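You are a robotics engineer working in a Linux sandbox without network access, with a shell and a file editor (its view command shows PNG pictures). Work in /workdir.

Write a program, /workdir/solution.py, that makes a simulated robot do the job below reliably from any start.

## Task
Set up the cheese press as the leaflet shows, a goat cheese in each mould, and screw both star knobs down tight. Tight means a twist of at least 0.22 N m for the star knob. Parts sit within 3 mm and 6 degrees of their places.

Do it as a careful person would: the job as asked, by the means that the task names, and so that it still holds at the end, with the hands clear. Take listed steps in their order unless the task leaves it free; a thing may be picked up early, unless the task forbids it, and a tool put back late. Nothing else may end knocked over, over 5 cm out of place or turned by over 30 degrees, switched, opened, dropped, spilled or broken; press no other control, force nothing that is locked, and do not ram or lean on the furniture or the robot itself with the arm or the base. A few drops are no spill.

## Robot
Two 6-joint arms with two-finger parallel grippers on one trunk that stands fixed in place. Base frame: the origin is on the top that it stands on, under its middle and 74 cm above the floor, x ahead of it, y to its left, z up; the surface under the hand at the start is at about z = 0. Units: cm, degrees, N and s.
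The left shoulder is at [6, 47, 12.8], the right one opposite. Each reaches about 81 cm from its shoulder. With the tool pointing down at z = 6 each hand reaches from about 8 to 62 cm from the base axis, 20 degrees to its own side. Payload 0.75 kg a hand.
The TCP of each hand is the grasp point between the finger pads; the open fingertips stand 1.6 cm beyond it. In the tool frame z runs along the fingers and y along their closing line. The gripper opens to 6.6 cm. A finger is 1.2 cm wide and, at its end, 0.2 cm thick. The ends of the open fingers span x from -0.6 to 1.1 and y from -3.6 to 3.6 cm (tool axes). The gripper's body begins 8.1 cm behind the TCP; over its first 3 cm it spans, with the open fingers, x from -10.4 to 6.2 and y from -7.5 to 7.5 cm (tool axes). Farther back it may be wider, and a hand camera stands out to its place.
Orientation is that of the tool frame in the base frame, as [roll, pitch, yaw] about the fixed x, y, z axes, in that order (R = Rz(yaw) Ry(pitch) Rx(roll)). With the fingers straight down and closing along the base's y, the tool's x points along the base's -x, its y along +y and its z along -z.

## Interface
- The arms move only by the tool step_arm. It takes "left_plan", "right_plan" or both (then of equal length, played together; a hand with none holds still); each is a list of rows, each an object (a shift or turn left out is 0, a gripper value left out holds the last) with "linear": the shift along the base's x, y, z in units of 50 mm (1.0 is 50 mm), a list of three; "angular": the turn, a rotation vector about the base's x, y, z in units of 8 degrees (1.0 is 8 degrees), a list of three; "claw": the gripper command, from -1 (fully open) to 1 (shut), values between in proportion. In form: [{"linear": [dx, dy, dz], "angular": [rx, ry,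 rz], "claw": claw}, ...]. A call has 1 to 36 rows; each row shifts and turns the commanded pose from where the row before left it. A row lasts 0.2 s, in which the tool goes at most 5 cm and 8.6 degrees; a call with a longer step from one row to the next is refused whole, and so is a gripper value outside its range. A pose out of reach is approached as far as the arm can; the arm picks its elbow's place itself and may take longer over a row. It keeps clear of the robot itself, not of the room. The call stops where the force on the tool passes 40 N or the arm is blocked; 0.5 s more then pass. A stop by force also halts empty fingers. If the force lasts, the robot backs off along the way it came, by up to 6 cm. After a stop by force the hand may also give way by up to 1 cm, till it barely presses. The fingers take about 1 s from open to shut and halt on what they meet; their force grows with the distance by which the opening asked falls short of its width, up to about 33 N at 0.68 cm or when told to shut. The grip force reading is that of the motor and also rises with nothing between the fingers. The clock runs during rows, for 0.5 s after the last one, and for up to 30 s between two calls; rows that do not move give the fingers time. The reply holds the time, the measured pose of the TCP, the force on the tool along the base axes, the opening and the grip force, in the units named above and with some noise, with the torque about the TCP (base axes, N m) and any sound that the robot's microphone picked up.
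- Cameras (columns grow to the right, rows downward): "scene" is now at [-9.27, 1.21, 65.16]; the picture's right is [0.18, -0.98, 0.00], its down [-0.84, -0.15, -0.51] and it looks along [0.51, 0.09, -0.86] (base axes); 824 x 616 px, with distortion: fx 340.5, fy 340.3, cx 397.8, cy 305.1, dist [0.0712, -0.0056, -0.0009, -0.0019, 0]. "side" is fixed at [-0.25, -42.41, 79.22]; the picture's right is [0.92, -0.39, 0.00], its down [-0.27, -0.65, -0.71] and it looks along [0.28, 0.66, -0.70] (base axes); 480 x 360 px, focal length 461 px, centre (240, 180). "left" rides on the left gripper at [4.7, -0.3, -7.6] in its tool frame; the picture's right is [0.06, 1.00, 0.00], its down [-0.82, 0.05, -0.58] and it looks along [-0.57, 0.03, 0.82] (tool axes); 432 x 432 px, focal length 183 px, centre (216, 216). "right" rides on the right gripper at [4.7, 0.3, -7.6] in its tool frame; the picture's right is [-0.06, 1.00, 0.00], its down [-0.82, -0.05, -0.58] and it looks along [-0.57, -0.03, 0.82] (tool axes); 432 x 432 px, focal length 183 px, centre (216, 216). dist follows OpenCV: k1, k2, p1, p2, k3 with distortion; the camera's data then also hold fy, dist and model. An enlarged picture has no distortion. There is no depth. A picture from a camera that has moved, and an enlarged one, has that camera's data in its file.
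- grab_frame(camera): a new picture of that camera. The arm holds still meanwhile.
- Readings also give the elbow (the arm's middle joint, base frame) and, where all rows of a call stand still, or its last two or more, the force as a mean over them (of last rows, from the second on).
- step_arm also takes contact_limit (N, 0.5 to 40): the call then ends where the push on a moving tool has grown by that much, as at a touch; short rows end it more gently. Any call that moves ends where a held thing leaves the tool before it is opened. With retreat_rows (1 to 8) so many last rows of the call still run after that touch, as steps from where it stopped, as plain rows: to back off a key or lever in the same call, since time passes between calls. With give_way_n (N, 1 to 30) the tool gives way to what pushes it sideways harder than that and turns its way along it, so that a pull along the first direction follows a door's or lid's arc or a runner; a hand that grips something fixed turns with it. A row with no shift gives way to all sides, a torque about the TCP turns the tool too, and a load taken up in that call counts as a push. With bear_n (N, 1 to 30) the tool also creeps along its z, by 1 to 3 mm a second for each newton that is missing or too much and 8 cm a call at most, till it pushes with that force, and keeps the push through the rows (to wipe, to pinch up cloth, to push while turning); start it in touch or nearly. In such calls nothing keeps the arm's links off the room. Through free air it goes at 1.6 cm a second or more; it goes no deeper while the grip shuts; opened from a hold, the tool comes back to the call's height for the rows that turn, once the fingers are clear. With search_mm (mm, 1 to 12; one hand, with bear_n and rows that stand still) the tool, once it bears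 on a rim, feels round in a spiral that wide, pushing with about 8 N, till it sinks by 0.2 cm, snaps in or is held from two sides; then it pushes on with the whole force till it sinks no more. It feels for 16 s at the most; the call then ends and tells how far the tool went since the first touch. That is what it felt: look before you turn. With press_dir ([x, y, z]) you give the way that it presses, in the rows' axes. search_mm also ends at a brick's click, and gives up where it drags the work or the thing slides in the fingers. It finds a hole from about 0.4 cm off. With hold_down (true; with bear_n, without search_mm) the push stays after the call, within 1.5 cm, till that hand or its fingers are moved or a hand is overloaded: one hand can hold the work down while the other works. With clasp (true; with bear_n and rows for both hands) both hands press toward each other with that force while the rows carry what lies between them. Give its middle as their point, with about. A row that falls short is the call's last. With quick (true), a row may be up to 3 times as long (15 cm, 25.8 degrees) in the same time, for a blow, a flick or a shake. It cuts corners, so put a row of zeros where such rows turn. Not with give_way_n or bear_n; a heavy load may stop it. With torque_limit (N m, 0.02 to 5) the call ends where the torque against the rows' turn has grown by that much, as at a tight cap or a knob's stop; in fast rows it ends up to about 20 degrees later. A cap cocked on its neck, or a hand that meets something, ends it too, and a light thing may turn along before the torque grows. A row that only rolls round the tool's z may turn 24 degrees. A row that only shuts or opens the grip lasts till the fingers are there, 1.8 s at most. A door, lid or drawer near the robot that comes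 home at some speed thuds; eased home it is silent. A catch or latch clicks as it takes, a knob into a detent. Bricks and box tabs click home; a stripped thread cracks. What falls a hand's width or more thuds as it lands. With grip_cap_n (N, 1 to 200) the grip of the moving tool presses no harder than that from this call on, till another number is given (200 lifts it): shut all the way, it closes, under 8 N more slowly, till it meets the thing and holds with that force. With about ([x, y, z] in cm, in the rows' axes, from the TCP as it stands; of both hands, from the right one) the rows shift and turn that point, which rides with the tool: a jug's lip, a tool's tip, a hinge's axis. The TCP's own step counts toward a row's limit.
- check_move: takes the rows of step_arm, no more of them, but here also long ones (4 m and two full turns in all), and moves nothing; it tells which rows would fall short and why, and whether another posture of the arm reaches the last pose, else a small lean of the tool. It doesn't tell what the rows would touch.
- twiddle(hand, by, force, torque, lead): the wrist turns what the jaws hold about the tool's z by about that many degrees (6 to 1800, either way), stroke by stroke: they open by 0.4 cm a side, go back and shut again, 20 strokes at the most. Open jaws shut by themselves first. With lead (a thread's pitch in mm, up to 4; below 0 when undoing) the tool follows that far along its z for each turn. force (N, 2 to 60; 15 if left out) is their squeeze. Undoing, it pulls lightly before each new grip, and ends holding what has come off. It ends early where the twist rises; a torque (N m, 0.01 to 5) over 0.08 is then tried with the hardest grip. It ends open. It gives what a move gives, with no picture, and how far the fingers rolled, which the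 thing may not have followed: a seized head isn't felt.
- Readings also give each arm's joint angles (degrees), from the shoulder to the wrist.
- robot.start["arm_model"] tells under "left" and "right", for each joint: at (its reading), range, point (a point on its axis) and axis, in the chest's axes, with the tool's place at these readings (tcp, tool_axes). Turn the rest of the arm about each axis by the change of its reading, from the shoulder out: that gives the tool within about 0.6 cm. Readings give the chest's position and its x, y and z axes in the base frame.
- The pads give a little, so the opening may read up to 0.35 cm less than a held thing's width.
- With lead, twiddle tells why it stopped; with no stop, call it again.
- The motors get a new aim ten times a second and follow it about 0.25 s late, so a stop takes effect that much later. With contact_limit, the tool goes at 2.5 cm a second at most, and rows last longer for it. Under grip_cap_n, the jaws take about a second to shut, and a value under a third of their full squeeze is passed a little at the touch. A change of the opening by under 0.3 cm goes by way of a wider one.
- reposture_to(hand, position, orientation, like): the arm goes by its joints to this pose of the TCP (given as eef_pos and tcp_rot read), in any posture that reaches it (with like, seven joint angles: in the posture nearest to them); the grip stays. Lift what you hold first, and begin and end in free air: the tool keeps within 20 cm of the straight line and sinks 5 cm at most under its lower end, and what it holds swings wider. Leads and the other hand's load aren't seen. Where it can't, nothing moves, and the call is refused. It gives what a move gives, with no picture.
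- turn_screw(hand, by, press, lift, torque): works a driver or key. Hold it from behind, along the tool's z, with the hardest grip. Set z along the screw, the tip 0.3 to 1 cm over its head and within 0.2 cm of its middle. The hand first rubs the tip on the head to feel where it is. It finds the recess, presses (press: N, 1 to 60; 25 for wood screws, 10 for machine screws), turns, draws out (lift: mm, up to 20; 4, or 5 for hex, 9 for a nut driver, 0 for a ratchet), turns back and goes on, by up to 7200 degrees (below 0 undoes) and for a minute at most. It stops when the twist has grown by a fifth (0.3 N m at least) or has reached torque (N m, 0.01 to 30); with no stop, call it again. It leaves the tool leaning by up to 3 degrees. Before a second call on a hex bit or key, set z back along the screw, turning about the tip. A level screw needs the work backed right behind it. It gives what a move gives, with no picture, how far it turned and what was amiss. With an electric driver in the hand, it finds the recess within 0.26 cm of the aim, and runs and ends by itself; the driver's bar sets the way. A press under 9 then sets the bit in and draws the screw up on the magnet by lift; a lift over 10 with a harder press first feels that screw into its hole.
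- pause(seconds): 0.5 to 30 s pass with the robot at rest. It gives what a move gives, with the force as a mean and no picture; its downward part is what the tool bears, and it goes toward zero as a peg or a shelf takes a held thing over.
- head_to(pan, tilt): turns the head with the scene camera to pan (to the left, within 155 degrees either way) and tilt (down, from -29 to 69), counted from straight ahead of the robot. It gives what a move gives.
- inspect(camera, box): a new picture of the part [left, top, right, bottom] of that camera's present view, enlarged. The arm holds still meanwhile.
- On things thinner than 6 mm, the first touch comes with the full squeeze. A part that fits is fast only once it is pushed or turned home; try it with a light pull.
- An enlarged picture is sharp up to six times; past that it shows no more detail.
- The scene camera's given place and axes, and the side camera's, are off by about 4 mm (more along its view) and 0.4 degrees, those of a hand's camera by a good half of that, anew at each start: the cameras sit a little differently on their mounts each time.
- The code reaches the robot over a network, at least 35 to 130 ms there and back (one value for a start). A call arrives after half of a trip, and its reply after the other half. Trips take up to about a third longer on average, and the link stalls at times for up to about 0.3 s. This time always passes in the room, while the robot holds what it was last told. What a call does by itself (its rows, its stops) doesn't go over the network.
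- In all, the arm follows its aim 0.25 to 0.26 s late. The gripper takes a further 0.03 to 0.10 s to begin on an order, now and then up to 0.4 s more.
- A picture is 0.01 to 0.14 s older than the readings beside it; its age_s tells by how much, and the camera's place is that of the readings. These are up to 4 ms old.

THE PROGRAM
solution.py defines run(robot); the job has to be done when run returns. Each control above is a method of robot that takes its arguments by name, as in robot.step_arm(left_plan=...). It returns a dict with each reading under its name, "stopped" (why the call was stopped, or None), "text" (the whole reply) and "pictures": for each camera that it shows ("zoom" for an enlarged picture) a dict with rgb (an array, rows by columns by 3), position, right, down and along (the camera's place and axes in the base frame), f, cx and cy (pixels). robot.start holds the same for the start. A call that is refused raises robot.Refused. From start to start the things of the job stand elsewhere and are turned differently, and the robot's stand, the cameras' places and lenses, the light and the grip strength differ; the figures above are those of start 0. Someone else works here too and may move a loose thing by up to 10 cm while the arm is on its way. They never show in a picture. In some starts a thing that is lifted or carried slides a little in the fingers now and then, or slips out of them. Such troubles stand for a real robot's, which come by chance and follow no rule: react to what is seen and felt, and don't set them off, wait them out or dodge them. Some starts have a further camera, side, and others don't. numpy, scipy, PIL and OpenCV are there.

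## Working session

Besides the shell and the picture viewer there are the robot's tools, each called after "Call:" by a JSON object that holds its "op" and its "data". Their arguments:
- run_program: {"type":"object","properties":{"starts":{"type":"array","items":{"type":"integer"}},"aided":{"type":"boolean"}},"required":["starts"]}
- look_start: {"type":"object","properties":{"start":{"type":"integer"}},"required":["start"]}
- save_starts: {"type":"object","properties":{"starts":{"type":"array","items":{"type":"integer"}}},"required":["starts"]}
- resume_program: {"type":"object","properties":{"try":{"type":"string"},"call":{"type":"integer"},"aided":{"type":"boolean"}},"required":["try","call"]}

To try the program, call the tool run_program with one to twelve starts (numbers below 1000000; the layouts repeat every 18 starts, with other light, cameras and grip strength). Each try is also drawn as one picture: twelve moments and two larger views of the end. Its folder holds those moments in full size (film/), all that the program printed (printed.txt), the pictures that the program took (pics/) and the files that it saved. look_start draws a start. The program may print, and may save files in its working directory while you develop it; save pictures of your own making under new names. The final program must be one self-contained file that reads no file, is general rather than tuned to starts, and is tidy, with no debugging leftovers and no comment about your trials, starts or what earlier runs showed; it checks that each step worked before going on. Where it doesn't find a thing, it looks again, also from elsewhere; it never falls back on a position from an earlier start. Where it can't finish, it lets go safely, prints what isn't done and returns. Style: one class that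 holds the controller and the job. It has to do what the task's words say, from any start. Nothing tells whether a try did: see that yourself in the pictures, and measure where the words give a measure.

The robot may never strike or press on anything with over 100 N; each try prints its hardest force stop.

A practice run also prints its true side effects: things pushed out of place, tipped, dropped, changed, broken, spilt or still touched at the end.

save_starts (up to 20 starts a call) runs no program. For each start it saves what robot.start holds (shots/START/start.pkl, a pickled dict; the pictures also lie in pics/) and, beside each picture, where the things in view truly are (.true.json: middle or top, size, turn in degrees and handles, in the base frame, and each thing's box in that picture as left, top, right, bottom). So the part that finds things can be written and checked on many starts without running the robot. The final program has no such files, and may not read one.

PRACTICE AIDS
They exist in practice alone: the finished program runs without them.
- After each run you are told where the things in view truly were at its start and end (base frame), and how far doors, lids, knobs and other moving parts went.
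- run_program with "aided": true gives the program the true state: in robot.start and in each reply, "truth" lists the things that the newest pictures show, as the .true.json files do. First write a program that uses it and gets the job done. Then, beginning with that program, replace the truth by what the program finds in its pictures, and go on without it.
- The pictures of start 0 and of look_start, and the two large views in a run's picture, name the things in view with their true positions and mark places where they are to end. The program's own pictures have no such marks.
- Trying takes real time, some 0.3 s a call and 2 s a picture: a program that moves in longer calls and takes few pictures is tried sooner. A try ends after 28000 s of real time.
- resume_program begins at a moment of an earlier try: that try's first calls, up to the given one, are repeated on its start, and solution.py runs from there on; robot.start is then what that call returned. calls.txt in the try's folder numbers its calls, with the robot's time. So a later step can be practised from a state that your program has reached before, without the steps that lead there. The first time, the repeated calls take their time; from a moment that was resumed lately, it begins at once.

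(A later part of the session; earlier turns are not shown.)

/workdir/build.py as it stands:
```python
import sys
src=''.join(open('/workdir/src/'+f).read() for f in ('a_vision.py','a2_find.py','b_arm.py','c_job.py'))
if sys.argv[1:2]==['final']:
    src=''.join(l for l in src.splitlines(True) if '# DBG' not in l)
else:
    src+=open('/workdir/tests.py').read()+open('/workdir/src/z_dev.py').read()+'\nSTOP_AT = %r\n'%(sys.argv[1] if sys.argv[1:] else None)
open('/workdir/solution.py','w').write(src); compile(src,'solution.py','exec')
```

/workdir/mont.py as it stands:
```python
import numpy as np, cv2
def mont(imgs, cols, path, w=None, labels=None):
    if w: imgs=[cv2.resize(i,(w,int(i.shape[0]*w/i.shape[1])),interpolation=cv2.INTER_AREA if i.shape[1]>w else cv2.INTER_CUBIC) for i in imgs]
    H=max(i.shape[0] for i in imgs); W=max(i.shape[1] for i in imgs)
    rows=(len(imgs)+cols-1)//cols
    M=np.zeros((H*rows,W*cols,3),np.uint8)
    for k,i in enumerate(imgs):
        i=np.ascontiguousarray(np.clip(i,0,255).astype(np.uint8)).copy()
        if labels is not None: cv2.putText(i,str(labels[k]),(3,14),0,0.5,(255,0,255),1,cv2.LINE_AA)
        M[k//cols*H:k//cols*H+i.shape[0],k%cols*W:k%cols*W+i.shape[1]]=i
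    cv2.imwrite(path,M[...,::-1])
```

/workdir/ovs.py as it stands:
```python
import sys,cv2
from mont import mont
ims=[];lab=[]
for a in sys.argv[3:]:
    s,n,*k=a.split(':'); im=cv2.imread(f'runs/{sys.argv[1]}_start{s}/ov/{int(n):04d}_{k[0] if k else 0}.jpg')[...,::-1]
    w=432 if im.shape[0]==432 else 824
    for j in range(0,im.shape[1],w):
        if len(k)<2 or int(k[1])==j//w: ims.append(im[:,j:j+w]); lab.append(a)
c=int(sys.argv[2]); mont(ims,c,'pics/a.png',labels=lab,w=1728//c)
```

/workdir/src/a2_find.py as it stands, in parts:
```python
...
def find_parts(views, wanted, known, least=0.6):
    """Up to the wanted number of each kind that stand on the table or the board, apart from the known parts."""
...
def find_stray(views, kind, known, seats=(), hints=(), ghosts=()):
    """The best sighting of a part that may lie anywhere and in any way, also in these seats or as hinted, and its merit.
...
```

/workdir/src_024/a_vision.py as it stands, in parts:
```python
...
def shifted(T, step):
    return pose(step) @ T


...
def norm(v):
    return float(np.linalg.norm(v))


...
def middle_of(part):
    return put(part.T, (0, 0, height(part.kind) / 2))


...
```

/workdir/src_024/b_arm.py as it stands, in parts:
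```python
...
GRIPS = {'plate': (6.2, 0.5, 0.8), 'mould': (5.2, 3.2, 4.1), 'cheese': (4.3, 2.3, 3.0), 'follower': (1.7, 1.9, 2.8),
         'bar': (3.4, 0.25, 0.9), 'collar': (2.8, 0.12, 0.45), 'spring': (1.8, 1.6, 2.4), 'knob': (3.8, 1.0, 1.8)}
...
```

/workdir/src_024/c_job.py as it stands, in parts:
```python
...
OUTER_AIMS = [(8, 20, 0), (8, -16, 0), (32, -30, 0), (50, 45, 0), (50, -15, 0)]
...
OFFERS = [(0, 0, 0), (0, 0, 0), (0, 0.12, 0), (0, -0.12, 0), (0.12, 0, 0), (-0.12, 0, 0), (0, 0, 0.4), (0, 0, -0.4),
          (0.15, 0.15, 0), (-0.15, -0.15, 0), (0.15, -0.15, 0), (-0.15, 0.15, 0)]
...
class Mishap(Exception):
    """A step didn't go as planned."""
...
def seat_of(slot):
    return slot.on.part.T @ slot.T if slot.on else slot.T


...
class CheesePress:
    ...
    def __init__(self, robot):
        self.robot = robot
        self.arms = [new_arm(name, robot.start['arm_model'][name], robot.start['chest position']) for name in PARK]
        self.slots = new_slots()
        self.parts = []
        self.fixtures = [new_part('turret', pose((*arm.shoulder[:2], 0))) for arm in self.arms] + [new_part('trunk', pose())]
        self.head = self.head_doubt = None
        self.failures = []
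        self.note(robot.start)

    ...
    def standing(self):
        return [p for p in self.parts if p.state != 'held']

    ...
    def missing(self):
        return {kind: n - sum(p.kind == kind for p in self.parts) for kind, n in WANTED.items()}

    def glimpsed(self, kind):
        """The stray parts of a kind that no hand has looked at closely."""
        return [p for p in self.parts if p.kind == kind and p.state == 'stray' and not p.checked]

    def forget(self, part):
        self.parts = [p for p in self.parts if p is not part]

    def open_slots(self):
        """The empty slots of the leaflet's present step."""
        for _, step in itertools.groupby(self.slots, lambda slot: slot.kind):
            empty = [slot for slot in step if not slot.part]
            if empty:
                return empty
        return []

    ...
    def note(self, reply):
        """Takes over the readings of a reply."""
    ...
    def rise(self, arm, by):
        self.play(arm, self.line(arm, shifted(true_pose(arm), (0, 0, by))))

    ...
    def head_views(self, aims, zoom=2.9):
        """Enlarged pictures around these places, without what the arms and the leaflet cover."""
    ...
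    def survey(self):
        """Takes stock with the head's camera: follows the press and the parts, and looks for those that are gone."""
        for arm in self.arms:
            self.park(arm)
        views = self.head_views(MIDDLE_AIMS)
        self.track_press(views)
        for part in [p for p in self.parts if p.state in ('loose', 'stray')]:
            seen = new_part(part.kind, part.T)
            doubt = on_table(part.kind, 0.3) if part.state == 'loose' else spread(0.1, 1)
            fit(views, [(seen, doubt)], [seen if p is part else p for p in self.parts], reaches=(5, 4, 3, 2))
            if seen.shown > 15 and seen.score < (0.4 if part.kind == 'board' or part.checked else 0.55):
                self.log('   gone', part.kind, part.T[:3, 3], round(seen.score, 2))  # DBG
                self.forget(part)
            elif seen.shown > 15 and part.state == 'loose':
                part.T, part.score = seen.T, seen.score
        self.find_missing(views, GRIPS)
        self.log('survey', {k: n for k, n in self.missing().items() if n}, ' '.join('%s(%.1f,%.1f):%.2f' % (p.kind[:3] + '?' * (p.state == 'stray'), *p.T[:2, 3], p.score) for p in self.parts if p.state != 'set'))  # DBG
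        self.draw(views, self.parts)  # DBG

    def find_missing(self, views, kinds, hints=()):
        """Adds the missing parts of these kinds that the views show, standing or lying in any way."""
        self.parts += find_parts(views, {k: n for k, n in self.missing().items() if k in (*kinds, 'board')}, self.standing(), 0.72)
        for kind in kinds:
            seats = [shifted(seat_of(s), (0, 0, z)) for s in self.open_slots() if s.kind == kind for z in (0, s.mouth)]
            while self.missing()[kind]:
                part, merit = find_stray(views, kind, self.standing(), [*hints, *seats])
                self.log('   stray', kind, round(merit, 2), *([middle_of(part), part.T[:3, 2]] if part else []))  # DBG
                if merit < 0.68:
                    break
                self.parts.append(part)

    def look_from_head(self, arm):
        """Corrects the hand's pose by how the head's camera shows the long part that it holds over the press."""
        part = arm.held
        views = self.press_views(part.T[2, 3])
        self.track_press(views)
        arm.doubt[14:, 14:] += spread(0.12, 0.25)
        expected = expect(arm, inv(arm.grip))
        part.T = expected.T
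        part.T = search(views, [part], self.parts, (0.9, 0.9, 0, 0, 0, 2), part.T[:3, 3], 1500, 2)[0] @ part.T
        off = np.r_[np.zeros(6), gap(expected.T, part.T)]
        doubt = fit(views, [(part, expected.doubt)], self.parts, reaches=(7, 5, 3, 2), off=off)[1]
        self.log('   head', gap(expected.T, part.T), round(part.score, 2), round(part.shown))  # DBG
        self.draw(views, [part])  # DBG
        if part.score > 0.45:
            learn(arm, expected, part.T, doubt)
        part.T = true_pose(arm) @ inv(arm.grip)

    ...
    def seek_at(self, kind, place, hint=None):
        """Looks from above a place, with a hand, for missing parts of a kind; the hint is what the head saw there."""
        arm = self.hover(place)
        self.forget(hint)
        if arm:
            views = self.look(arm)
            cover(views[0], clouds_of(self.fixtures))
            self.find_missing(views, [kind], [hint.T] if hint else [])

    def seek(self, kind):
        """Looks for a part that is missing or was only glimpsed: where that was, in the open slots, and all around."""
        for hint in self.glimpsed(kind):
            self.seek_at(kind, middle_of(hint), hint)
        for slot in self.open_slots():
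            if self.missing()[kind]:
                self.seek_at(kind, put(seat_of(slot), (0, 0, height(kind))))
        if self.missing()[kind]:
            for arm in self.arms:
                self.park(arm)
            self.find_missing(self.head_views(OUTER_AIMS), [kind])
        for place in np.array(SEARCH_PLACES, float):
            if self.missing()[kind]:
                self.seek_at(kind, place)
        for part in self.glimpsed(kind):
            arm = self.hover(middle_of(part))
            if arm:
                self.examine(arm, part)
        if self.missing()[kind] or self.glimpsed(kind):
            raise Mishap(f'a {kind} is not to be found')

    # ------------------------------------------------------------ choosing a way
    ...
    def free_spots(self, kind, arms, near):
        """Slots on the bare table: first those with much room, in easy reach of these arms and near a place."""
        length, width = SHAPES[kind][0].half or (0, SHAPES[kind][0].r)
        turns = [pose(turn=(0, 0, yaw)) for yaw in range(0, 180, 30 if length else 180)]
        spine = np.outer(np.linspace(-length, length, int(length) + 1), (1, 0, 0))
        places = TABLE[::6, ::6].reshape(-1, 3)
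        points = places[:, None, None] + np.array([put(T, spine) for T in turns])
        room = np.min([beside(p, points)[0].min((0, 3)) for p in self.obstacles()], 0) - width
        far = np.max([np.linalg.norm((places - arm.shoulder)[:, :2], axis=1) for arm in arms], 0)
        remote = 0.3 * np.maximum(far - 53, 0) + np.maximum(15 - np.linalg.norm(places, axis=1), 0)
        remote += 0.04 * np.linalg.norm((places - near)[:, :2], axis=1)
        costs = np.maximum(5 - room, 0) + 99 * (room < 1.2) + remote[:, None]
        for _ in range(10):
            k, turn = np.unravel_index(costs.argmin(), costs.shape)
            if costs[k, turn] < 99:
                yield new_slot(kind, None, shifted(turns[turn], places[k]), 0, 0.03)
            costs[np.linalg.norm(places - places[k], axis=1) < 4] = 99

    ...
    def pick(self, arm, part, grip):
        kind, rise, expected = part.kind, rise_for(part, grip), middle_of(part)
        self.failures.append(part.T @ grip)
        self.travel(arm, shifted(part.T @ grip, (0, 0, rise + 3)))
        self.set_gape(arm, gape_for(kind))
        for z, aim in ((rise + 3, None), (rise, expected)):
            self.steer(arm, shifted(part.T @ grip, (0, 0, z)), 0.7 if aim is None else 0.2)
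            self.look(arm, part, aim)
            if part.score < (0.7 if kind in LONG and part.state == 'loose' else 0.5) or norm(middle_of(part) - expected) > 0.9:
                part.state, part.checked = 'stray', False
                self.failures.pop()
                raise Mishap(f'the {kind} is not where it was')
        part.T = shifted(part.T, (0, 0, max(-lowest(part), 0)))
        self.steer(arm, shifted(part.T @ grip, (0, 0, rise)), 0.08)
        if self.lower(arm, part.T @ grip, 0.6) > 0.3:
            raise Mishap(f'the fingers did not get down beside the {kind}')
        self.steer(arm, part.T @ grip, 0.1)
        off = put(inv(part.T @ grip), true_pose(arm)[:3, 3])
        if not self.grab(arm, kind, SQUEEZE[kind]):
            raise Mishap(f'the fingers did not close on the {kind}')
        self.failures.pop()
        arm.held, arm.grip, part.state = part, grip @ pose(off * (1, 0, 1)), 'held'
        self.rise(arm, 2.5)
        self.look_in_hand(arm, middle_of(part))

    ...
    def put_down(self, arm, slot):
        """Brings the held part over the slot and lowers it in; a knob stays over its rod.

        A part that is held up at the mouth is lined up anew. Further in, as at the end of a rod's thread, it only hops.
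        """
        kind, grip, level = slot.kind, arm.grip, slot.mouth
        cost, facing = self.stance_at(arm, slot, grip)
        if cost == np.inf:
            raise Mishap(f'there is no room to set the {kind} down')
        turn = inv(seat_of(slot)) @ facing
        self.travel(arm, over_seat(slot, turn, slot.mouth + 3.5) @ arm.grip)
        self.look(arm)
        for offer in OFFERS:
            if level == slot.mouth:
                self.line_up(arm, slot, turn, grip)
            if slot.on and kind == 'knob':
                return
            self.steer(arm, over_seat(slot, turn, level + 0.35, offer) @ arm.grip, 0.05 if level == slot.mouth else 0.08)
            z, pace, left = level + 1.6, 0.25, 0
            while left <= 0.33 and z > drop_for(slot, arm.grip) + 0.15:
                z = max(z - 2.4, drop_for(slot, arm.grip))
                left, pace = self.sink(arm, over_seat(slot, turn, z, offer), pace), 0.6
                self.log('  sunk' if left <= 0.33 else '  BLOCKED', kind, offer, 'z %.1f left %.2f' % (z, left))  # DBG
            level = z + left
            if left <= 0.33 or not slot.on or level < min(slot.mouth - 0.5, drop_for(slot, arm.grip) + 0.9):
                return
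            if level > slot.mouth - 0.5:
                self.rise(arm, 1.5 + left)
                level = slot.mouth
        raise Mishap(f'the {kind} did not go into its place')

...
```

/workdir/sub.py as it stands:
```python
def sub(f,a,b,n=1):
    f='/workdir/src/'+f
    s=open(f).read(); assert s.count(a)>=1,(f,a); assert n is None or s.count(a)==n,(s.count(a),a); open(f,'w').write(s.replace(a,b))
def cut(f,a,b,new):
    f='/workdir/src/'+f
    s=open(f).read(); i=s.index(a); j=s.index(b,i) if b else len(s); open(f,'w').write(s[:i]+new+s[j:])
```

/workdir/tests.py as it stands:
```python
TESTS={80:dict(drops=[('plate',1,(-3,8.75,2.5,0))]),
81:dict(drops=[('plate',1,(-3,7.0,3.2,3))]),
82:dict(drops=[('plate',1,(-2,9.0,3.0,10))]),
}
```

```bash
cd /workdir && grep -hE "BLOCKED" runs/02[1-4]_start*/log.txt | awk '{print $4}' | sort | uniq -c; for f in runs/02[1-4]_start*/log.txt; do n=$(grep -c "BLOCKED bar" $f); [ $n -gt 0 ] && echo $f $n; done; n=$(grep -n "BLOCKED bar" runs/024_start82/log.txt | head -1 | cut -d: -f1); sed -n "$((n-40)),$((n+45))p" runs/024_start82/log.txt | cut -c1-200
```

```text
     27 bar
     15 collar
      6 follower
      2 knob
      8 mould
      2 plate
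runs/021_start41/log.txt 3
runs/021_start44/log.txt 3
runs/021_start45/log.txt 2
runs/021_start46/log.txt 2
runs/021_start48/log.txt 2
runs/021_start49/log.txt 1
runs/024_start72/log.txt 1
runs/024_start73/log.txt 1
runs/024_start82/log.txt 12
 495  517   examine follower True free 0.64 dz -0.25 tilt 1.9 seated 0.57 [-0.09 -0.06]
 496  520 ======== checkpoint bar
 496  520 plan bar loose left cost 4.2 [47.17  2.18] yaw -90 [ 0.28  0.15 -0.95] 
 498  527     steer 0 miss 0.50
 499  527    look left [-0.07  0.    0.01 -0.1   0.21  0.  ] [0.91] [ 0.04 -0.01  0.    0.    0.    0.03] *bar:0.99 col:0.81
 502  530     steer 3 miss 0.10
 504  530    look left [ 0.02 -0.    0.02  0.03  0.06  0.01] [0.94] [ 0.   -0.03  0.    0.    0.   -0.  ] *bar:1.00 col:0.85
 505  532     steer 1 miss 0.09
 506  532       lower 1.58 [ 0.05 -0.02  0.12  0.07  0.02  0.28] [2.1, -1.1, 2.3]
 507  533       lower 1.05 [ 0.06 -0.   -0.07  0.24 -0.09 -0.4 ] [1.3, -1.3, 3.8]
 508  534       lower 0.53 [-0.03  0.13 -0.39  0.48  0.18 -0.08] [2.5, -2.2, 3.6]
 509  535       lower 0.00 [ 0.    0.12 -0.03  0.09  0.42 -0.14] [2.3, -1.8, 13.4]
 510  536     steer 1 miss 0.11
 511  537   gripped bar 3.46 30.1
 514  538     in hand [ 0.37  0.04 -0.08  0.36  0.39  0.19] 0.94 108
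 516  543     in hand [ 0.09 -0.    0.01 -0.19 -0.21  0.04] 0.92 85
 516  543    look left [ 0.09  0.02 -0.02  0.07  0.1   0.04] [0.86] pla:0.62 mou:1.00 mou:1.00 bas:0.91
 516  543     steer 0 miss 0.14
 517  543     in hand [ 0.06  0.   -0.01 -0.16 -0.07  0.06] 0.91 84
 517  543    look left [ 0.03 -0.   -0.01  0.03  0.08 -0.03] [0.88] pla:0.62 mou:1.00 mou:1.00 bas:0.95
 519  543    press [ 0.01 -0.    0.    0.    0.    0.02] [ 0.   -0.    0.    0.01  0.01 -0.  ] 0.91 0.83
 519  543    head [-0.05 -0.36 -0.02  0.05  0.09 -0.09] 0.7 129
 521  547     steer 2 miss 0.07
 523  547    press [ 0.   -0.02  0.    0.    0.    0.01] [-0.   -0.   -0.    0.01 -0.    0.  ] 0.9 0.77
 523  547    head [ 0.03 -0.05 -0.02  0.04  0.18  0.02] 0.67 129
 531  554     steer 8 miss 0.17
 532  554       lower 1.06 [ 0.06 -0.05  0.25 -0.29 -0.25 -0.08] [3.4, -10.5, 2.3]
 533  555       lower 1.06 [-0.09 -0.02  0.01 -0.16  0.3  -0.05] [0.4, -1.5, 2.9]
 534  556       lower 0.85 [ 0.03  0.07  0.    0.16 -0.07 -0.07] [0.5, -0.2, 2.0]
 535  557       lower 0.63 [ 0.01 -0.04 -0.03  0.26 -0.09 -0.07] [-0.5, -1.7, 3.3]
 536  558       lower 0.42 [ 0.02 -0.03 -0.17  0.02  0.16  0.08] [2.8, -10.9, 1.0]
 537  558       lower 0.21 [ 0.   -0.03 -0.02 -0.24 -0.08  0.07] [3.4, -10.3, 1.4]
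 538  559       lower 0.00 [ 0.03 -0.02 -0.16  0.07 -0.05  0.04] [0.7, 0.1, 3.7]
 540  559     in hand [ 0.02  0.01  0.03 -0.14 -0.56  0.02] 0.93 103
 540  559   sunk bar (0, 0, 0) z 6.8 left -0.06
 541  560       lower 1.66 [ 0.01 -0.01 -0.07  0.14  0.03 -0.12] [0.1, 2.5, 3.5]
 542  561       lower 1.11 [ 0.03  0.06 -0.29  0.22 -0.1   0.02] [1.5, -2.8, 3.1]
 543  562       lower 0.55 [ 0.02  0.02 -0.16  0.08 -0.27 -0.02] [0.8, -0.2, 3.5]
 544  562       lower 0.00 [ 0.04  0.04  0.   -0.07  0.36  0.41] [0.4, 0.2, 5.3]
 546  562     in hand [-0.04 -0.   -0.01  0.09 -1.69  0.27] 0.81 100
 546  562   BLOCKED bar (0, 0, 0) z 4.4 left 0.49
 548  564     steer 2 miss 0.06
 549  565       lower 0.88 [-0.02 -0.02  0.22  0.21 -0.16 -0.06] [2.3, -5.3, 0.3]
 550  566       lower 0.88 [-0.    0.04 -0.    0.19 -0.25 -0.04] [2.5, -9.7, 0.6]
 551  567       lower 0.66 [ 0.   -0.    0.01 -0.1  -0.19 -0.03] [0.0, -0.5, 1.2]
 552  568       lower 0.44 [ 0.   -0.01  0.21 -0.08 -0.09 -0.06] [-0.1, 2.7, 8.2]
 553  568       lower 0.44 [ 0.   -0.01  0.21 -0.3  -0.14 -0.03] [-0.3, -0.2, 14.5]
 556  569     in hand [-0.01  0.    0.01 -0.01  0.04  0.05] 0.82 101
 556  569   BLOCKED bar (0, 0, 0) z 4.1 left 0.70
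 561  573     steer 5 miss 0.14
 562  574       lower 0.96 [-0.1  -0.02  0.24 -0.13 -0.09 -0.1 ] [-1.8, 1.3, 4.3]
 563  575       lower 0.96 [-0.1   0.01  0.12 -0.21  0.03 -0.13] [-2.8, 0.6, 5.6]
 564  576       lower 0.72 [-0.1   0.01  0.1   0.03  0.17  0.02] [-3.7, 2.3, 7.1]
 565  576       lower 0.48 [-0.09 -0.    0.31  0.    0.07 -0.05] [-5.2, 6.2, 15.2]
 566  577       lower 0.48 [-0.08 -0.    0.29 -0.41  0.07 -0.02] [-5.7, 7.5, 18.9]
 569  578     in hand [-0.25 -0.01  0.03  0.04  0.46  0.05] 0.84 105
 569  578   BLOCKED bar (0, 0.12, 0) z 4.0 left 0.81
 577  585     steer 8 miss 0.18
 578  586       lower 0.89 [ 0.09  0.04  0.04  0.02 -0.16  0.24] [3.4, -13.7, 2.1]
 579  586       lower 0.66 [ 0.1   0.05  0.15 -0.08 -0.14  0.14] [2.5, -4.0, 5.7]
 580  587       lower 0.44 [ 0.1   0.05  0.32 -0.08 -0.13  0.04] [1.3, 0.5, 9.4]
 581  588       lower 0.44 [ 0.1   0.05  0.32 -0.2  -0.21  0.07] [1.0, 0.0, 15.2]
 584  589     in hand [ 0.04  0.01  0.   -0.12  0.18 -0.08] 0.75 105
 584  589   BLOCKED bar (0, -0.12, 0) z 4.0 left 0.79
 587  591     steer 3 miss 0.07
 588  592       lower 0.91 [ 0.    0.    0.07 -0.38  0.05  0.12] [2.8, -9.4, 1.3]
 589  593       lower 0.68 [-0.01  0.05  0.12 -0.3  -0.06  0.05] [0.8, -0.7, 3.8]
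 590  594       lower 0.46 [-0.01  0.01  0.3  -0.56 -0.3  -0.17] [-0.1, 1.1, 13.2]
 591  595       lower 0.46 [-0.01 -0.02  0.33 -0.34 -0.25 -0.1 ] [-3.5, 14.8, 7.8]
 594  595     in hand [ 0.11  0.   -0.03 -0.29  0.43 -0.11] 0.88 105
 594  595   BLOCKED bar (0.12, 0, 0) z 4.0 left 0.84
 596  597     steer 2 miss 0.08
 597  598       lower 0.99 [ 0.02 -0.    0.08 -0.13  0.2   0.05] [-0.4, 0.2, 2.8]
 598  599       lower 0.74 [-0.01 -0.05  0.05  0.14  0.03  0.08] [0.6, -2.2, 4.1]
 599  600       lower 0.49 [-0.03 -0.03  0.21 -0.19 -0.09 -0.07] [3.3, -10.4, 1.5]
 600  600       lower 0.49 [-0.02 -0.04  0.2  -0.39 -0.04 -0.17] [0.6, -1.3, 12.8]
 603  601     in hand [ 0.03  0.   -0.   -0.16  0.36 -0.15] 0.82 104
 603  601   BLOCKED bar (-0.12, 0, 0) z 4.0 left 0.73
 605  603     steer 2 miss 0.09
 606  604       lower 0.92 [-0.01 -0.    0.29 -0.06 -0.1  -0.36] [3.7, -11.2, 0.5]
 607  605       lower 0.92 [-0.   -0.03 -0.13 -0.18 -0.17 -0.33] [-1.7, 3.5, 4.2]
 608  606       lower 0.69 [-0.   -0.03  0.1  -0.25 -0.05 -0.36] [-2.5, 6.9, 1.5]
 609  606       lower 0.46 [-0.   -0.03  0.32 -0.25 -0.05 -0.36] [0.8, 0.6, 13.4]
 610  607       lower 0.46 [-0.01 -0.04  0.3  -0.51 -0.3  -0.07] [0.7, 1.3, 13.5]
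 613  608     in hand [-0.    0.   -0.02  0.08  0.23  0.27] 0.81 104
 613  608   BLOCKED bar (0, 0, 0.4) z 4.0 left 0.82
```

```bash
cd /workdir && grep -E "BLOCKED|sunk bar|MISHAP|lay aside|plan bar" runs/024_start82/log.txt | sed -n 1,60p | cut -c1-160 | grep -E "bar|MISHAP"; for s in 021_start41 021_start44 021_start45 021_start46 021_start48 021_start49 024_start72 024_start73; do echo $s; grep -E "BLOCKED bar|sunk bar|plan bar" runs/$s/log.txt | cut -c1-120; done; python3 ovs.py 024 3 82:519:1 82:523:1 82:546
```

```text
  34   45 MISHAP the plate has slipped out of the fingers
 407  430 MISHAP the follower is not where it was
 496  520 plan bar loose left cost 4.2 [47.17  2.18] yaw -90 [ 0.28  0.15 -0.95] 
 540  559   sunk bar (0, 0, 0) z 6.8 left -0.06
 546  562   BLOCKED bar (0, 0, 0) z 4.4 left 0.49
 556  569   BLOCKED bar (0, 0, 0) z 4.1 left 0.70
 569  578   BLOCKED bar (0, 0.12, 0) z 4.0 left 0.81
 584  589   BLOCKED bar (0, -0.12, 0) z 4.0 left 0.79
 594  595   BLOCKED bar (0.12, 0, 0) z 4.0 left 0.84
 603  601   BLOCKED bar (-0.12, 0, 0) z 4.0 left 0.73
 613  608   BLOCKED bar (0, 0, 0.4) z 4.0 left 0.82
 626  617   BLOCKED bar (0, 0, -0.4) z 4.0 left 0.81
 642  628   BLOCKED bar (0.15, 0.15, 0) z 4.0 left 0.78
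 657  638   BLOCKED bar (-0.15, -0.15, 0) z 4.0 left 0.95
 672  649   BLOCKED bar (0.15, -0.15, 0) z 4.1 left 0.55
 683  656   BLOCKED bar (-0.15, 0.15, 0) z 3.9 left 0.96
 683  656 MISHAP the bar did not go into its place
 685  660 lay aside bar [ 0. 22.] ['0.1', '0.1', '0.0', '0.0', '0.0', '0.1', '0.0', '0.0', '0.2', '0.0']
 697  674   sunk bar (0, 0, 0) z 0.0 left 0.08
 721  774 plan bar loose left cost 0.5 [ 0.41 21.38] yaw -60 [ 0.14  0.   -0.99] 
 756  804   sunk bar (0, 0, 0) z 6.8 left -0.12
 762  808   sunk bar (0, 0, 0) z 4.4 left -0.08
 769  812   sunk bar (0, 0, 0) z 2.0 left -0.19
 774  814   sunk bar (0, 0, 0) z 0.1 left -0.26
021_start41
 414  404 plan bar loose right cost 3.0 [45.76 -2.73] yaw 91 [ 0.28 -0.08 -0.96] 
 458  448   BLOCKED bar (0, 0, 0) z 6.8 left 0.44
 478  461   sunk bar (0, 0, 0) z 6.8 left -0.11
 484  464   sunk bar (0, 0, 0) z 4.4 left 0.27
 491  468   BLOCKED bar (0, 0, 0) z 2.0 left 2.82
 511  483   sunk bar (0, 0.13, 0) z 6.8 left 0.29
 520  489   BLOCKED bar (0, 0.13, 0) z 4.4 left 0.43
 539  502   sunk bar (0, -0.13, 0) z 6.8 left 0.02
 547  507   sunk bar (0, -0.13, 0) z 4.4 left -0.34
 552  509   sunk bar (0, -0.13, 0) z 2.0 left -0.10
 557  512   sunk bar (0, -0.13, 0) z 0.1 left 0.15
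021_start44
 439  470 plan bar loose right cost 4.3 [46.77 -0.09] yaw 89 [ 0.41 -0.08 -0.91] 
 484  517   sunk bar (0, 0, 0) z 6.8 left -0.17
 492  523   BLOCKED bar (0, 0, 0) z 4.4 left 0.35
 517  542   sunk bar (0, 0, 0) z 6.8 left 0.01
 525  547   sunk bar (0, 0, 0) z 4.4 left 0.32
 529  549   BLOCKED bar (0, 0, 0) z 2.0 left 2.72
 549  564   sunk bar (0, 0.13, 0) z 6.8 left 0.09
 557  570   BLOCKED bar (0, 0.13, 0) z 4.4 left 0.33
 575  583   sunk bar (0, -0.13, 0) z 6.8 left 0.15
 582  587   sunk bar (0, -0.13, 0) z 4.4 left -0.19
 588  591   sunk bar (0, -0.13, 0) z 2.0 left -0.15
 593  594   sunk bar (0, -0.13, 0) z 0.2 left -0.18
021_start45
 459  440 plan bar loose left cost 4.8 [47.36 -0.15] yaw -92 [ 0.28  0.15 -0.95] 
 503  479   BLOCKED bar (0, 0, 0) z 6.8 left 0.34
 528  496   sunk bar (0, 0, 0) z 6.8 left -0.16
 534  500   sunk bar (0, 0, 0) z 4.4 left -0.28
 541  504   sunk bar (0, 0, 0) z 2.0 left 0.27
 547  507   BLOCKED bar (0, 0, 0) z 0.4 left 0.46
021_start46
 463  455 plan bar loose left cost 4.0 [47.09  3.53] yaw -90 [ 0.28  0.08 -0.96] 
 508  492   sunk bar (0, 0, 0) z 6.8 left 0.12
 515  496   sunk bar (0, 0, 0) z 4.4 left -0.28
 521  500   BLOCKED bar (0, 0, 0) z 2.0 left 0.95
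 544  517   sunk bar (0, 0, 0) z 6.8 left -0.14
 552  522   sunk bar (0, 0, 0) z 4.4 left 0.29
 556  524   BLOCKED bar (0, 0, 0) z 2.0 left 2.69
 578  540   sunk bar (0, 0.13, 0) z 6.8 left -0.21
 584  543   sunk bar (0, 0.13, 0) z 4.4 left -0.29
 590  547   sunk bar (0, 0.13, 0) z 2.0 left -0.23
 595  550   sunk bar (0, 0.13, 0) z 0.1 left -0.14
021_start48
 457  438 plan bar loose left cost 2.7 [46.1   3.71] yaw -90 [ 0.28  0.08 -0.96] 
 502  474   sunk bar (0, 0, 0) z 6.8 left -0.19
 508  478   sunk bar (0, 0, 0) z 4.4 left -0.01
 514  482   BLOCKED bar (0, 0, 0) z 2.0 left 0.81
 536  498   sunk bar (0, 0, 0) z 6.8 left 0.30
 545  504   sunk bar (0, 0, 0) z 4.4 left 0.23
 549  506   BLOCKED bar (0, 0, 0) z 2.0 left 2.71
 567  518   sunk bar (0, 0.13, 0) z 6.8 left -0.20
 573  521   sunk bar (0, 0.13, 0) z 4.4 left -0.08
 579  525   sunk bar (0, 0.13, 0) z 2.0 left -0.21
 584  527   sunk bar (0, 0.13, 0) z 0.1 left -0.15
021_start49
 431  408 plan bar loose left cost 2.8 [47.74  4.33] yaw -90 [ 0.28  0.08 -0.96] 
 467  437   sunk bar (0, 0, 0) z 6.8 left -0.01
 473  440   sunk bar (0, 0, 0) z 4.4 left -0.06
 479  443   sunk bar (0, 0, 0) z 2.0 left -0.09
 484  446   BLOCKED bar (0, 0, 0) z 0.1 left 0.80
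024_start72
 474  530 plan bar loose left cost 2.5 [46.66  4.61] yaw -92 [ 0.14  0.09 -0.99] 
 513  567   sunk bar (0, 0, 0) z 6.8 left -0.22
 521  573   sunk bar (0, 0, 0) z 4.4 left 0.06
 528  577   BLOCKED bar (0, 0, 0) z 2.0 left 0.37
 541  587   sunk bar (0, 0, 0) z 1.6 left 0.13
 546  590   sunk bar (0, 0, 0) z 0.1 left -0.09
024_start73
 435  430 plan bar loose left cost 3.0 [46.24  3.94] yaw -92 [ 0.28  0.08 -0.96] 
 478  465   BLOCKED bar (0, 0, 0) z 6.8 left 0.81
 499  479   sunk bar (0, 0, 0) z 6.8 left -0.20
 505  482   sunk bar (0, 0, 0) z 4.4 left -0.11
 511  485   sunk bar (0, 0, 0) z 2.0 left 0.05
 517  489   sunk bar (0, 0, 0) z 0.1 left -0.16
```

View /workdir/pics/a.png

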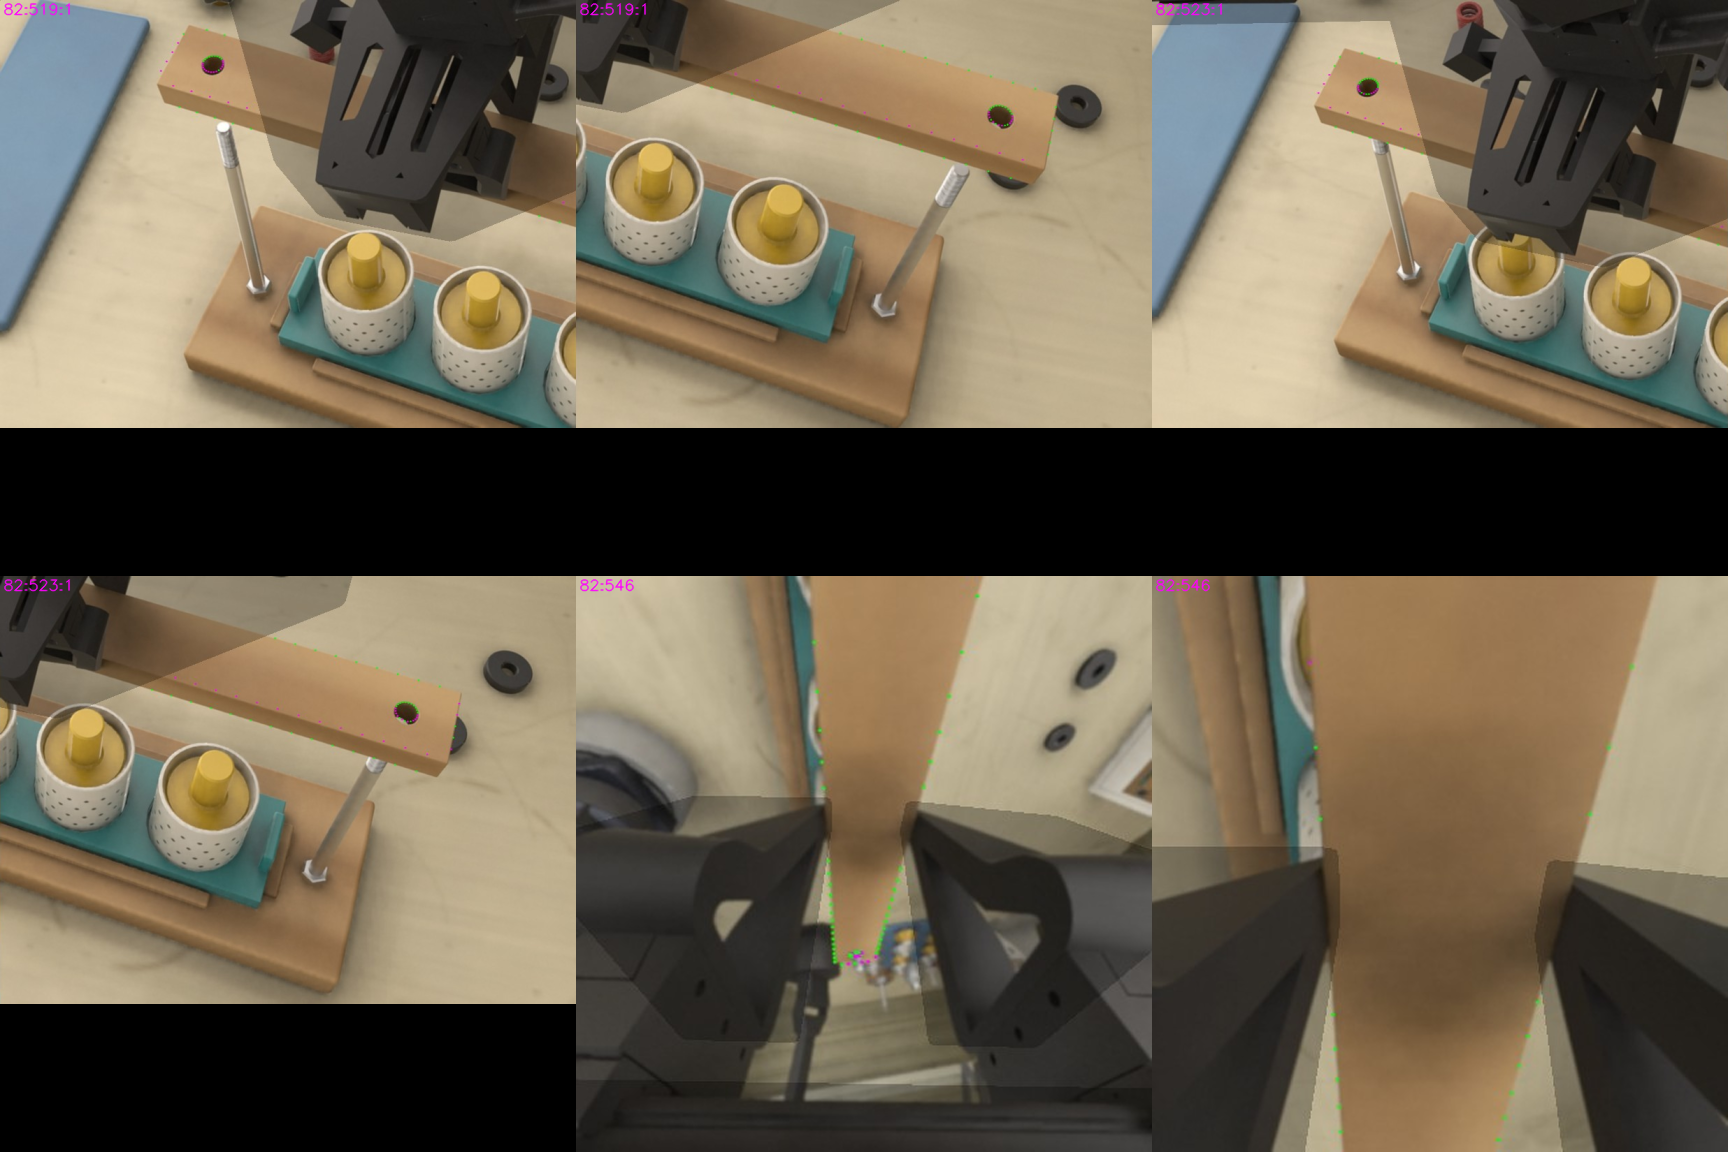

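```bash
cd /workdir && cat sub.py && cat > e60.py <<'E'
from sub import *
f='c_job.py'
sub(f,"""        self.failures = []
        self.note(robot.start)""","""        self.failures, self.ghosts, self.searches = [], [], dict.fromkeys(GRIPS, 0)
        self.note(robot.start)""")
sub(f,"""        self.find_missing(views, GRIPS)
        self.log('survey'""","""        self.find_standing(views, GRIPS)
        if any(self.missing()[kind] for kind in GRIPS):
            self.find_standing(self.head_views(OUTER_AIMS), GRIPS)
        for kind in GRIPS:
            self.find_lying(views, kind)
        self.log('survey'""")
cut(f,"    def find_missing(self","    def look_from_head",'''    def find_standing(self, views, kinds):
        """Adds the missing parts of these kinds that the views show standing on the table or the board."""
        self.parts += find_parts(views, {k: n for k, n in self.missing().items() if k in (*kinds, 'board')}, self.standing(), 0.72)

    def find_lying(self, views, kind, hints=()):
        """Adds the missing parts of a kind that the views show in any way; after vain searches, fainter sightings count."""
        seats = [shifted(seat_of(s), (0, 0, z)) for s in self.open_slots() if s.kind == kind for z in (0, s.mouth)]
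        while self.missing()[kind]:
            part, merit = find_stray(views, kind, self.standing(), seats, hints, self.ghosts)
            self.log('   stray', kind, round(merit, 2), *([middle_of(part), part.T[:3, 2]] if part else []))  # DBG
            if merit < max(0.56 - 0.1 * self.searches[kind], 0.3):
                break
            self.parts.append(part)

''')
sub(f,"""            self.find_missing(views, [kind], [hint.T] if hint else [])
""","""            self.find_standing(views, [kind])
            self.find_lying(views, kind, [hint.T] if hint else [])
""")
sub(f,"""            self.seek_at(kind, middle_of(hint), hint)
""","""            self.seek_at(kind, middle_of(hint), hint)
            if self.missing()[kind]:
                self.ghosts.append(middle_of(hint))
""")
sub(f,"""            self.find_missing(self.head_views(OUTER_AIMS), [kind])
""","""            self.find_lying(self.head_views(OUTER_AIMS), kind)
""")
E
echo
```

```text
def sub(f,a,b,n=1):
    f='/workdir/src/'+f
    s=open(f).read(); assert s.count(a)>=1,(f,a); assert n is None or s.count(a)==n,(s.count(a),a); open(f,'w').write(s.replace(a,b))
def cut(f,a,b,new):
    f='/workdir/src/'+f
    s=open(f).read(); i=s.index(a); j=s.index(b,i) if b else len(s); open(f,'w').write(s[:i]+new+s[j:])
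```

```bash
cd /workdir && cat > e60.py <<'E'
from sub import *
f='c_job.py'
sub(f,"""        self.failures = []
        self.note(robot.start)""","""        self.failures, self.ghosts, self.vain_searches = [], [], []
        self.note(robot.start)""")
sub(f,"""        self.find_missing(views, GRIPS)
        self.log('survey'""","""        self.find_standing(views, GRIPS)
        if any(self.missing()[kind] for kind in GRIPS):
            self.find_standing(self.head_views(OUTER_AIMS), GRIPS)
        for kind in GRIPS:
            self.find_lying(views, kind)
        self.log('survey'""")
cut(f,"    def find_missing(self","    def look_from_head",'''    def find_standing(self, views, kinds):
        """Adds the missing parts of these kinds that the views show standing on the table or the board."""
        wanted = {kind: n for kind, n in self.missing().items() if kind in (*kinds, 'board')}
        self.parts += find_parts(views, wanted, self.standing(), 0.72)

    def find_lying(self, views, kind, hints=()):
        """Adds the missing parts of a kind that the views show in any way; after vain searches, fainter sightings count."""
        seats = [shifted(seat_of(s), (0, 0, z)) for s in self.open_slots() if s.kind == kind for z in (0, s.mouth)]
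        while self.missing()[kind]:
            part, merit = find_stray(views, kind, self.standing(), seats, hints, self.ghosts)
            self.log('   stray', kind, round(merit, 2), *([middle_of(part), part.T[:3, 2]] if part else []))  # DBG
            if merit < max(0.56 - 0.1 * self.vain_searches.count(kind), 0.3):
                break
            self.parts.append(part)

''')
sub(f,"""            self.find_missing(views, [kind], [hint.T] if hint else [])
""","""            self.find_standing(views, [kind])
            self.find_lying(views, kind, [hint.T] if hint else [])
""")
sub(f,"""            self.seek_at(kind, middle_of(hint), hint)
""","""            self.seek_at(kind, middle_of(hint), hint)
            if self.missing()[kind]:
                self.ghosts.append(middle_of(hint))
""")
sub(f,"""            self.find_missing(self.head_views(OUTER_AIMS), [kind])
""","""            self.find_lying(self.head_views(OUTER_AIMS), kind)
""")
sub(f,"""        if self.missing()[kind] or self.glimpsed(kind):
            raise""","""        if self.missing()[kind] or self.glimpsed(kind):
            self.vain_searches.append(kind)
            raise""")
sub(f,"""            self.forget(part)
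            raise Mishap(f'the {part.kind} is not where it was expected')""","""            self.forget(part)
            self.ghosts.append(middle_of(part))
            raise Mishap(f'the {part.kind} is not where it was expected')""")
sub(f,"""        self.failures.pop()
        arm.held, arm.grip, part.state""","""        self.failures.pop()
        self.ghosts, self.vain_searches = [], []
        arm.held, arm.grip, part.state""")
sub(f,"""        remote += 0.04 * np.linalg.norm((places - near)[:, :2], axis=1)
""","""        remote += 0.04 * np.linalg.norm((places - near)[:, :2], axis=1) + 0.5 * np.maximum(8 - places[:, 0], 0)
""")
sub(f,"""        A part that is held up at the mouth is lined up anew. Further in, as at the end of a rod's thread, it only hops.
""","""        A part that is held up at the mouth is lined up anew. Further in, as at the end of a rod's thread, it first hops.
""")
sub(f,"""        for offer in OFFERS:
""","""        for k, offer in enumerate(OFFERS):
""")
sub(f,"""            if level > slot.mouth - 0.5:
                self.rise(arm, 1.5 + left)
""","""            if level > slot.mouth - 0.5 or k % 3 == 2:
                self.rise(arm, 2.2 + max(slot.mouth - level, 0))
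""")
E
python3 e60.py && echo "TESTS={}" > tests.py && python3 build.py && sed -n 1,60p mock.py
```

```text
"""offline mock robot: python3 mock.py LAYOUT [trouble...]"""
import sys,os,pickle,glob,time
import numpy as np, cv2
L=int(sys.argv[1]); TROUBLE=sys.argv[2:]
d=f'/workdir/mock/{L}'; os.system(f'rm -rf {d}'); os.makedirs(d); os.chdir(d)
exec(compile(open('/workdir/solution.py').read(),'solution.py','exec'))
rng=np.random.default_rng(L)
COL={'base':'wood','bar':'wood','plate':'teal','mould':'grey','cheese':'cream','follower':'yellow','spring':'red','knob':'grey','collar':'grey','board':'blue'}
def colour(name): return np.exp(np.log(np.array([165,150,135.]))+np.linalg.solve(HUE_AXES,HUES[name]))
def cast(s,o,D,bore):
    n=len(D); o=o-(s.x,0,0); D=np.where(np.abs(D)<1e-7,1e-7,D)
    a,b=(s.z0-o[2])/D[:,2],(s.z1-o[2])/D[:,2]; t0,t1=np.minimum(a,b),np.maximum(a,b); N=np.tile([0,0,1.],(n,1))*np.sign(-D[:,2:])
    if s.half:
        for k in(0,1):
            a,b=(-s.half[k]-o[k])/D[:,k],(s.half[k]-o[k])/D[:,k]; lo=np.minimum(a,b); m=lo>t0
            N[m]=np.eye(3)[k]*np.sign(-D[m,k:k+1]); t0=np.maximum(t0,lo); t1=np.minimum(t1,np.maximum(a,b))
        return np.where((t0<t1)&(t0>0),t0,np.inf),N
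    if not s.lines:
        t=np.full(n,np.inf)
        for j,u in enumerate(np.linspace(0,1,14)):
            tt=t0+u*(t1-t0); P=o+tt[:,None]*D; m=(np.hypot(P[:,0],P[:,1])<s.r+.19*np.cos(6*np.arctan2(P[:,1],P[:,0])))&np.isinf(t)
            t[m]=tt[m]
            if j: N[m]=P[m]*(1,1,0)/s.r
        return t,N
    A=(D[:,:2]**2).sum(1); B=D[:,:2]@o[:2]
    def roots(r):
        q=B*B-A*(o[:2]@o[:2]-r*r); w=np.sqrt(np.maximum(q,0)); return np.where(q>0,(-B-w)/A,np.inf),np.where(q>0,(-B+w)/A,-np.inf)
    a,b=roots(s.r); m=(a>t0)&np.isfinite(a); N[m]=(o+a[m,None]*D[m])*(1,1,0)/s.r; t0=np.maximum(t0,a); t1=np.minimum(t1,b)
    if bore:
        a,b=roots(bore); m=(a<t0)&(t0<b); t0=np.where(m,b,t0); N[m]=-(o+b[m,None]*D[m])*(1,1,0)/bore
    return np.where((t0<t1)&(t0>0),t0,np.inf),N
class Mock:
    class Refused(Exception): pass
    def __init__(s):
        st=pickle.load(open(f'/workdir/shots/{L}/start.pkl','rb')); s.st=st; s.clock=0.
        c=pickle.load(open(sorted(glob.glob(f'/workdir/runs/015_start{L}/ck/*.pkl'))[0],'rb'))
        s.parts=[new_part(p.kind,p.T) for p in c[3]['parts']]; s.base=s.parts[0]
        _print({k:n-sum(p.kind==k for p in s.parts) for k,n in WANTED.items()})
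        for p in s.parts: p.turns=None
        s.arms={}
        for n in('left','right'):
            a=new_arm(n,st['arm_model'][n],st['chest position']); a.q=np.array(st[n+'_joint angles'])[JOINTS]; a.opening=6.6
            a.errors[:14]=rng.normal(size=14)*ARM_SPREAD[:14]*.6; a.cmd=chain(a,a.q-play_of(a,a.q)[1])[0]; a.twist=0
            a.mount0=inv(chain(a,a.q)[0])@new_view(st['pictures'][n]).T; a.mount=shifted(a.mount0,rng.normal(size=3)*.15); a.qc=a.q-play_of(a,a.q)[1]
            s.arms[n]=a
        s.eye0=new_view(st['pictures']['scene']).T; s.eye=moved(s.eye0,rng.normal(size=6)*.3)
        s.start={**st,**s.reply()}; s.picks=0
    def reply(s,stopped=None):
        r=dict(clock=s.clock,stopped=stopped,text='')
        for n,a in s.arms.items():
            T=chain(a,a.q)[0]; r[n+'_eef_pos']=T[:3,3].round(2).tolist(); r[n+'_tcp_rot']=Rotation.from_matrix(T[:3,:3]).as_euler('xyz',degrees=True).round(1).tolist()
            r[n+'_joint angles']=np.insert(a.q,2,0).round(1).tolist(); r[n+'_opening']=a.opening; r[n+'_torque']=[0,0,a.twist]; r[n+'_contact_force']=[0,0,0]; r[n+'_finger_force']=0
        return r
    def pause(s,seconds): s.clock+=seconds; return s.reply()
    def head_to(s,pan,tilt): return s.reply()
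    def drop(s,p):
        for z,T in s.seats(p.kind):
            if norm((p.T-T)[:2,3])<.6 and -.8<p.T[2,3]-z<(3.5 if p.kind=='cheese' else 1) and tilt_of(p.T)<10:
                _print('  mock: set',p.kind,(p.T-T)[:3,3].round(2),round(tilt_of(p.T),1)); p.T=upright(p.T,T[:3,3]); return
        _print('  mock: table',p.kind,p.T[:3,3].round(2),round(lowest(p),2),round(tilt_of(p.T),1))
```

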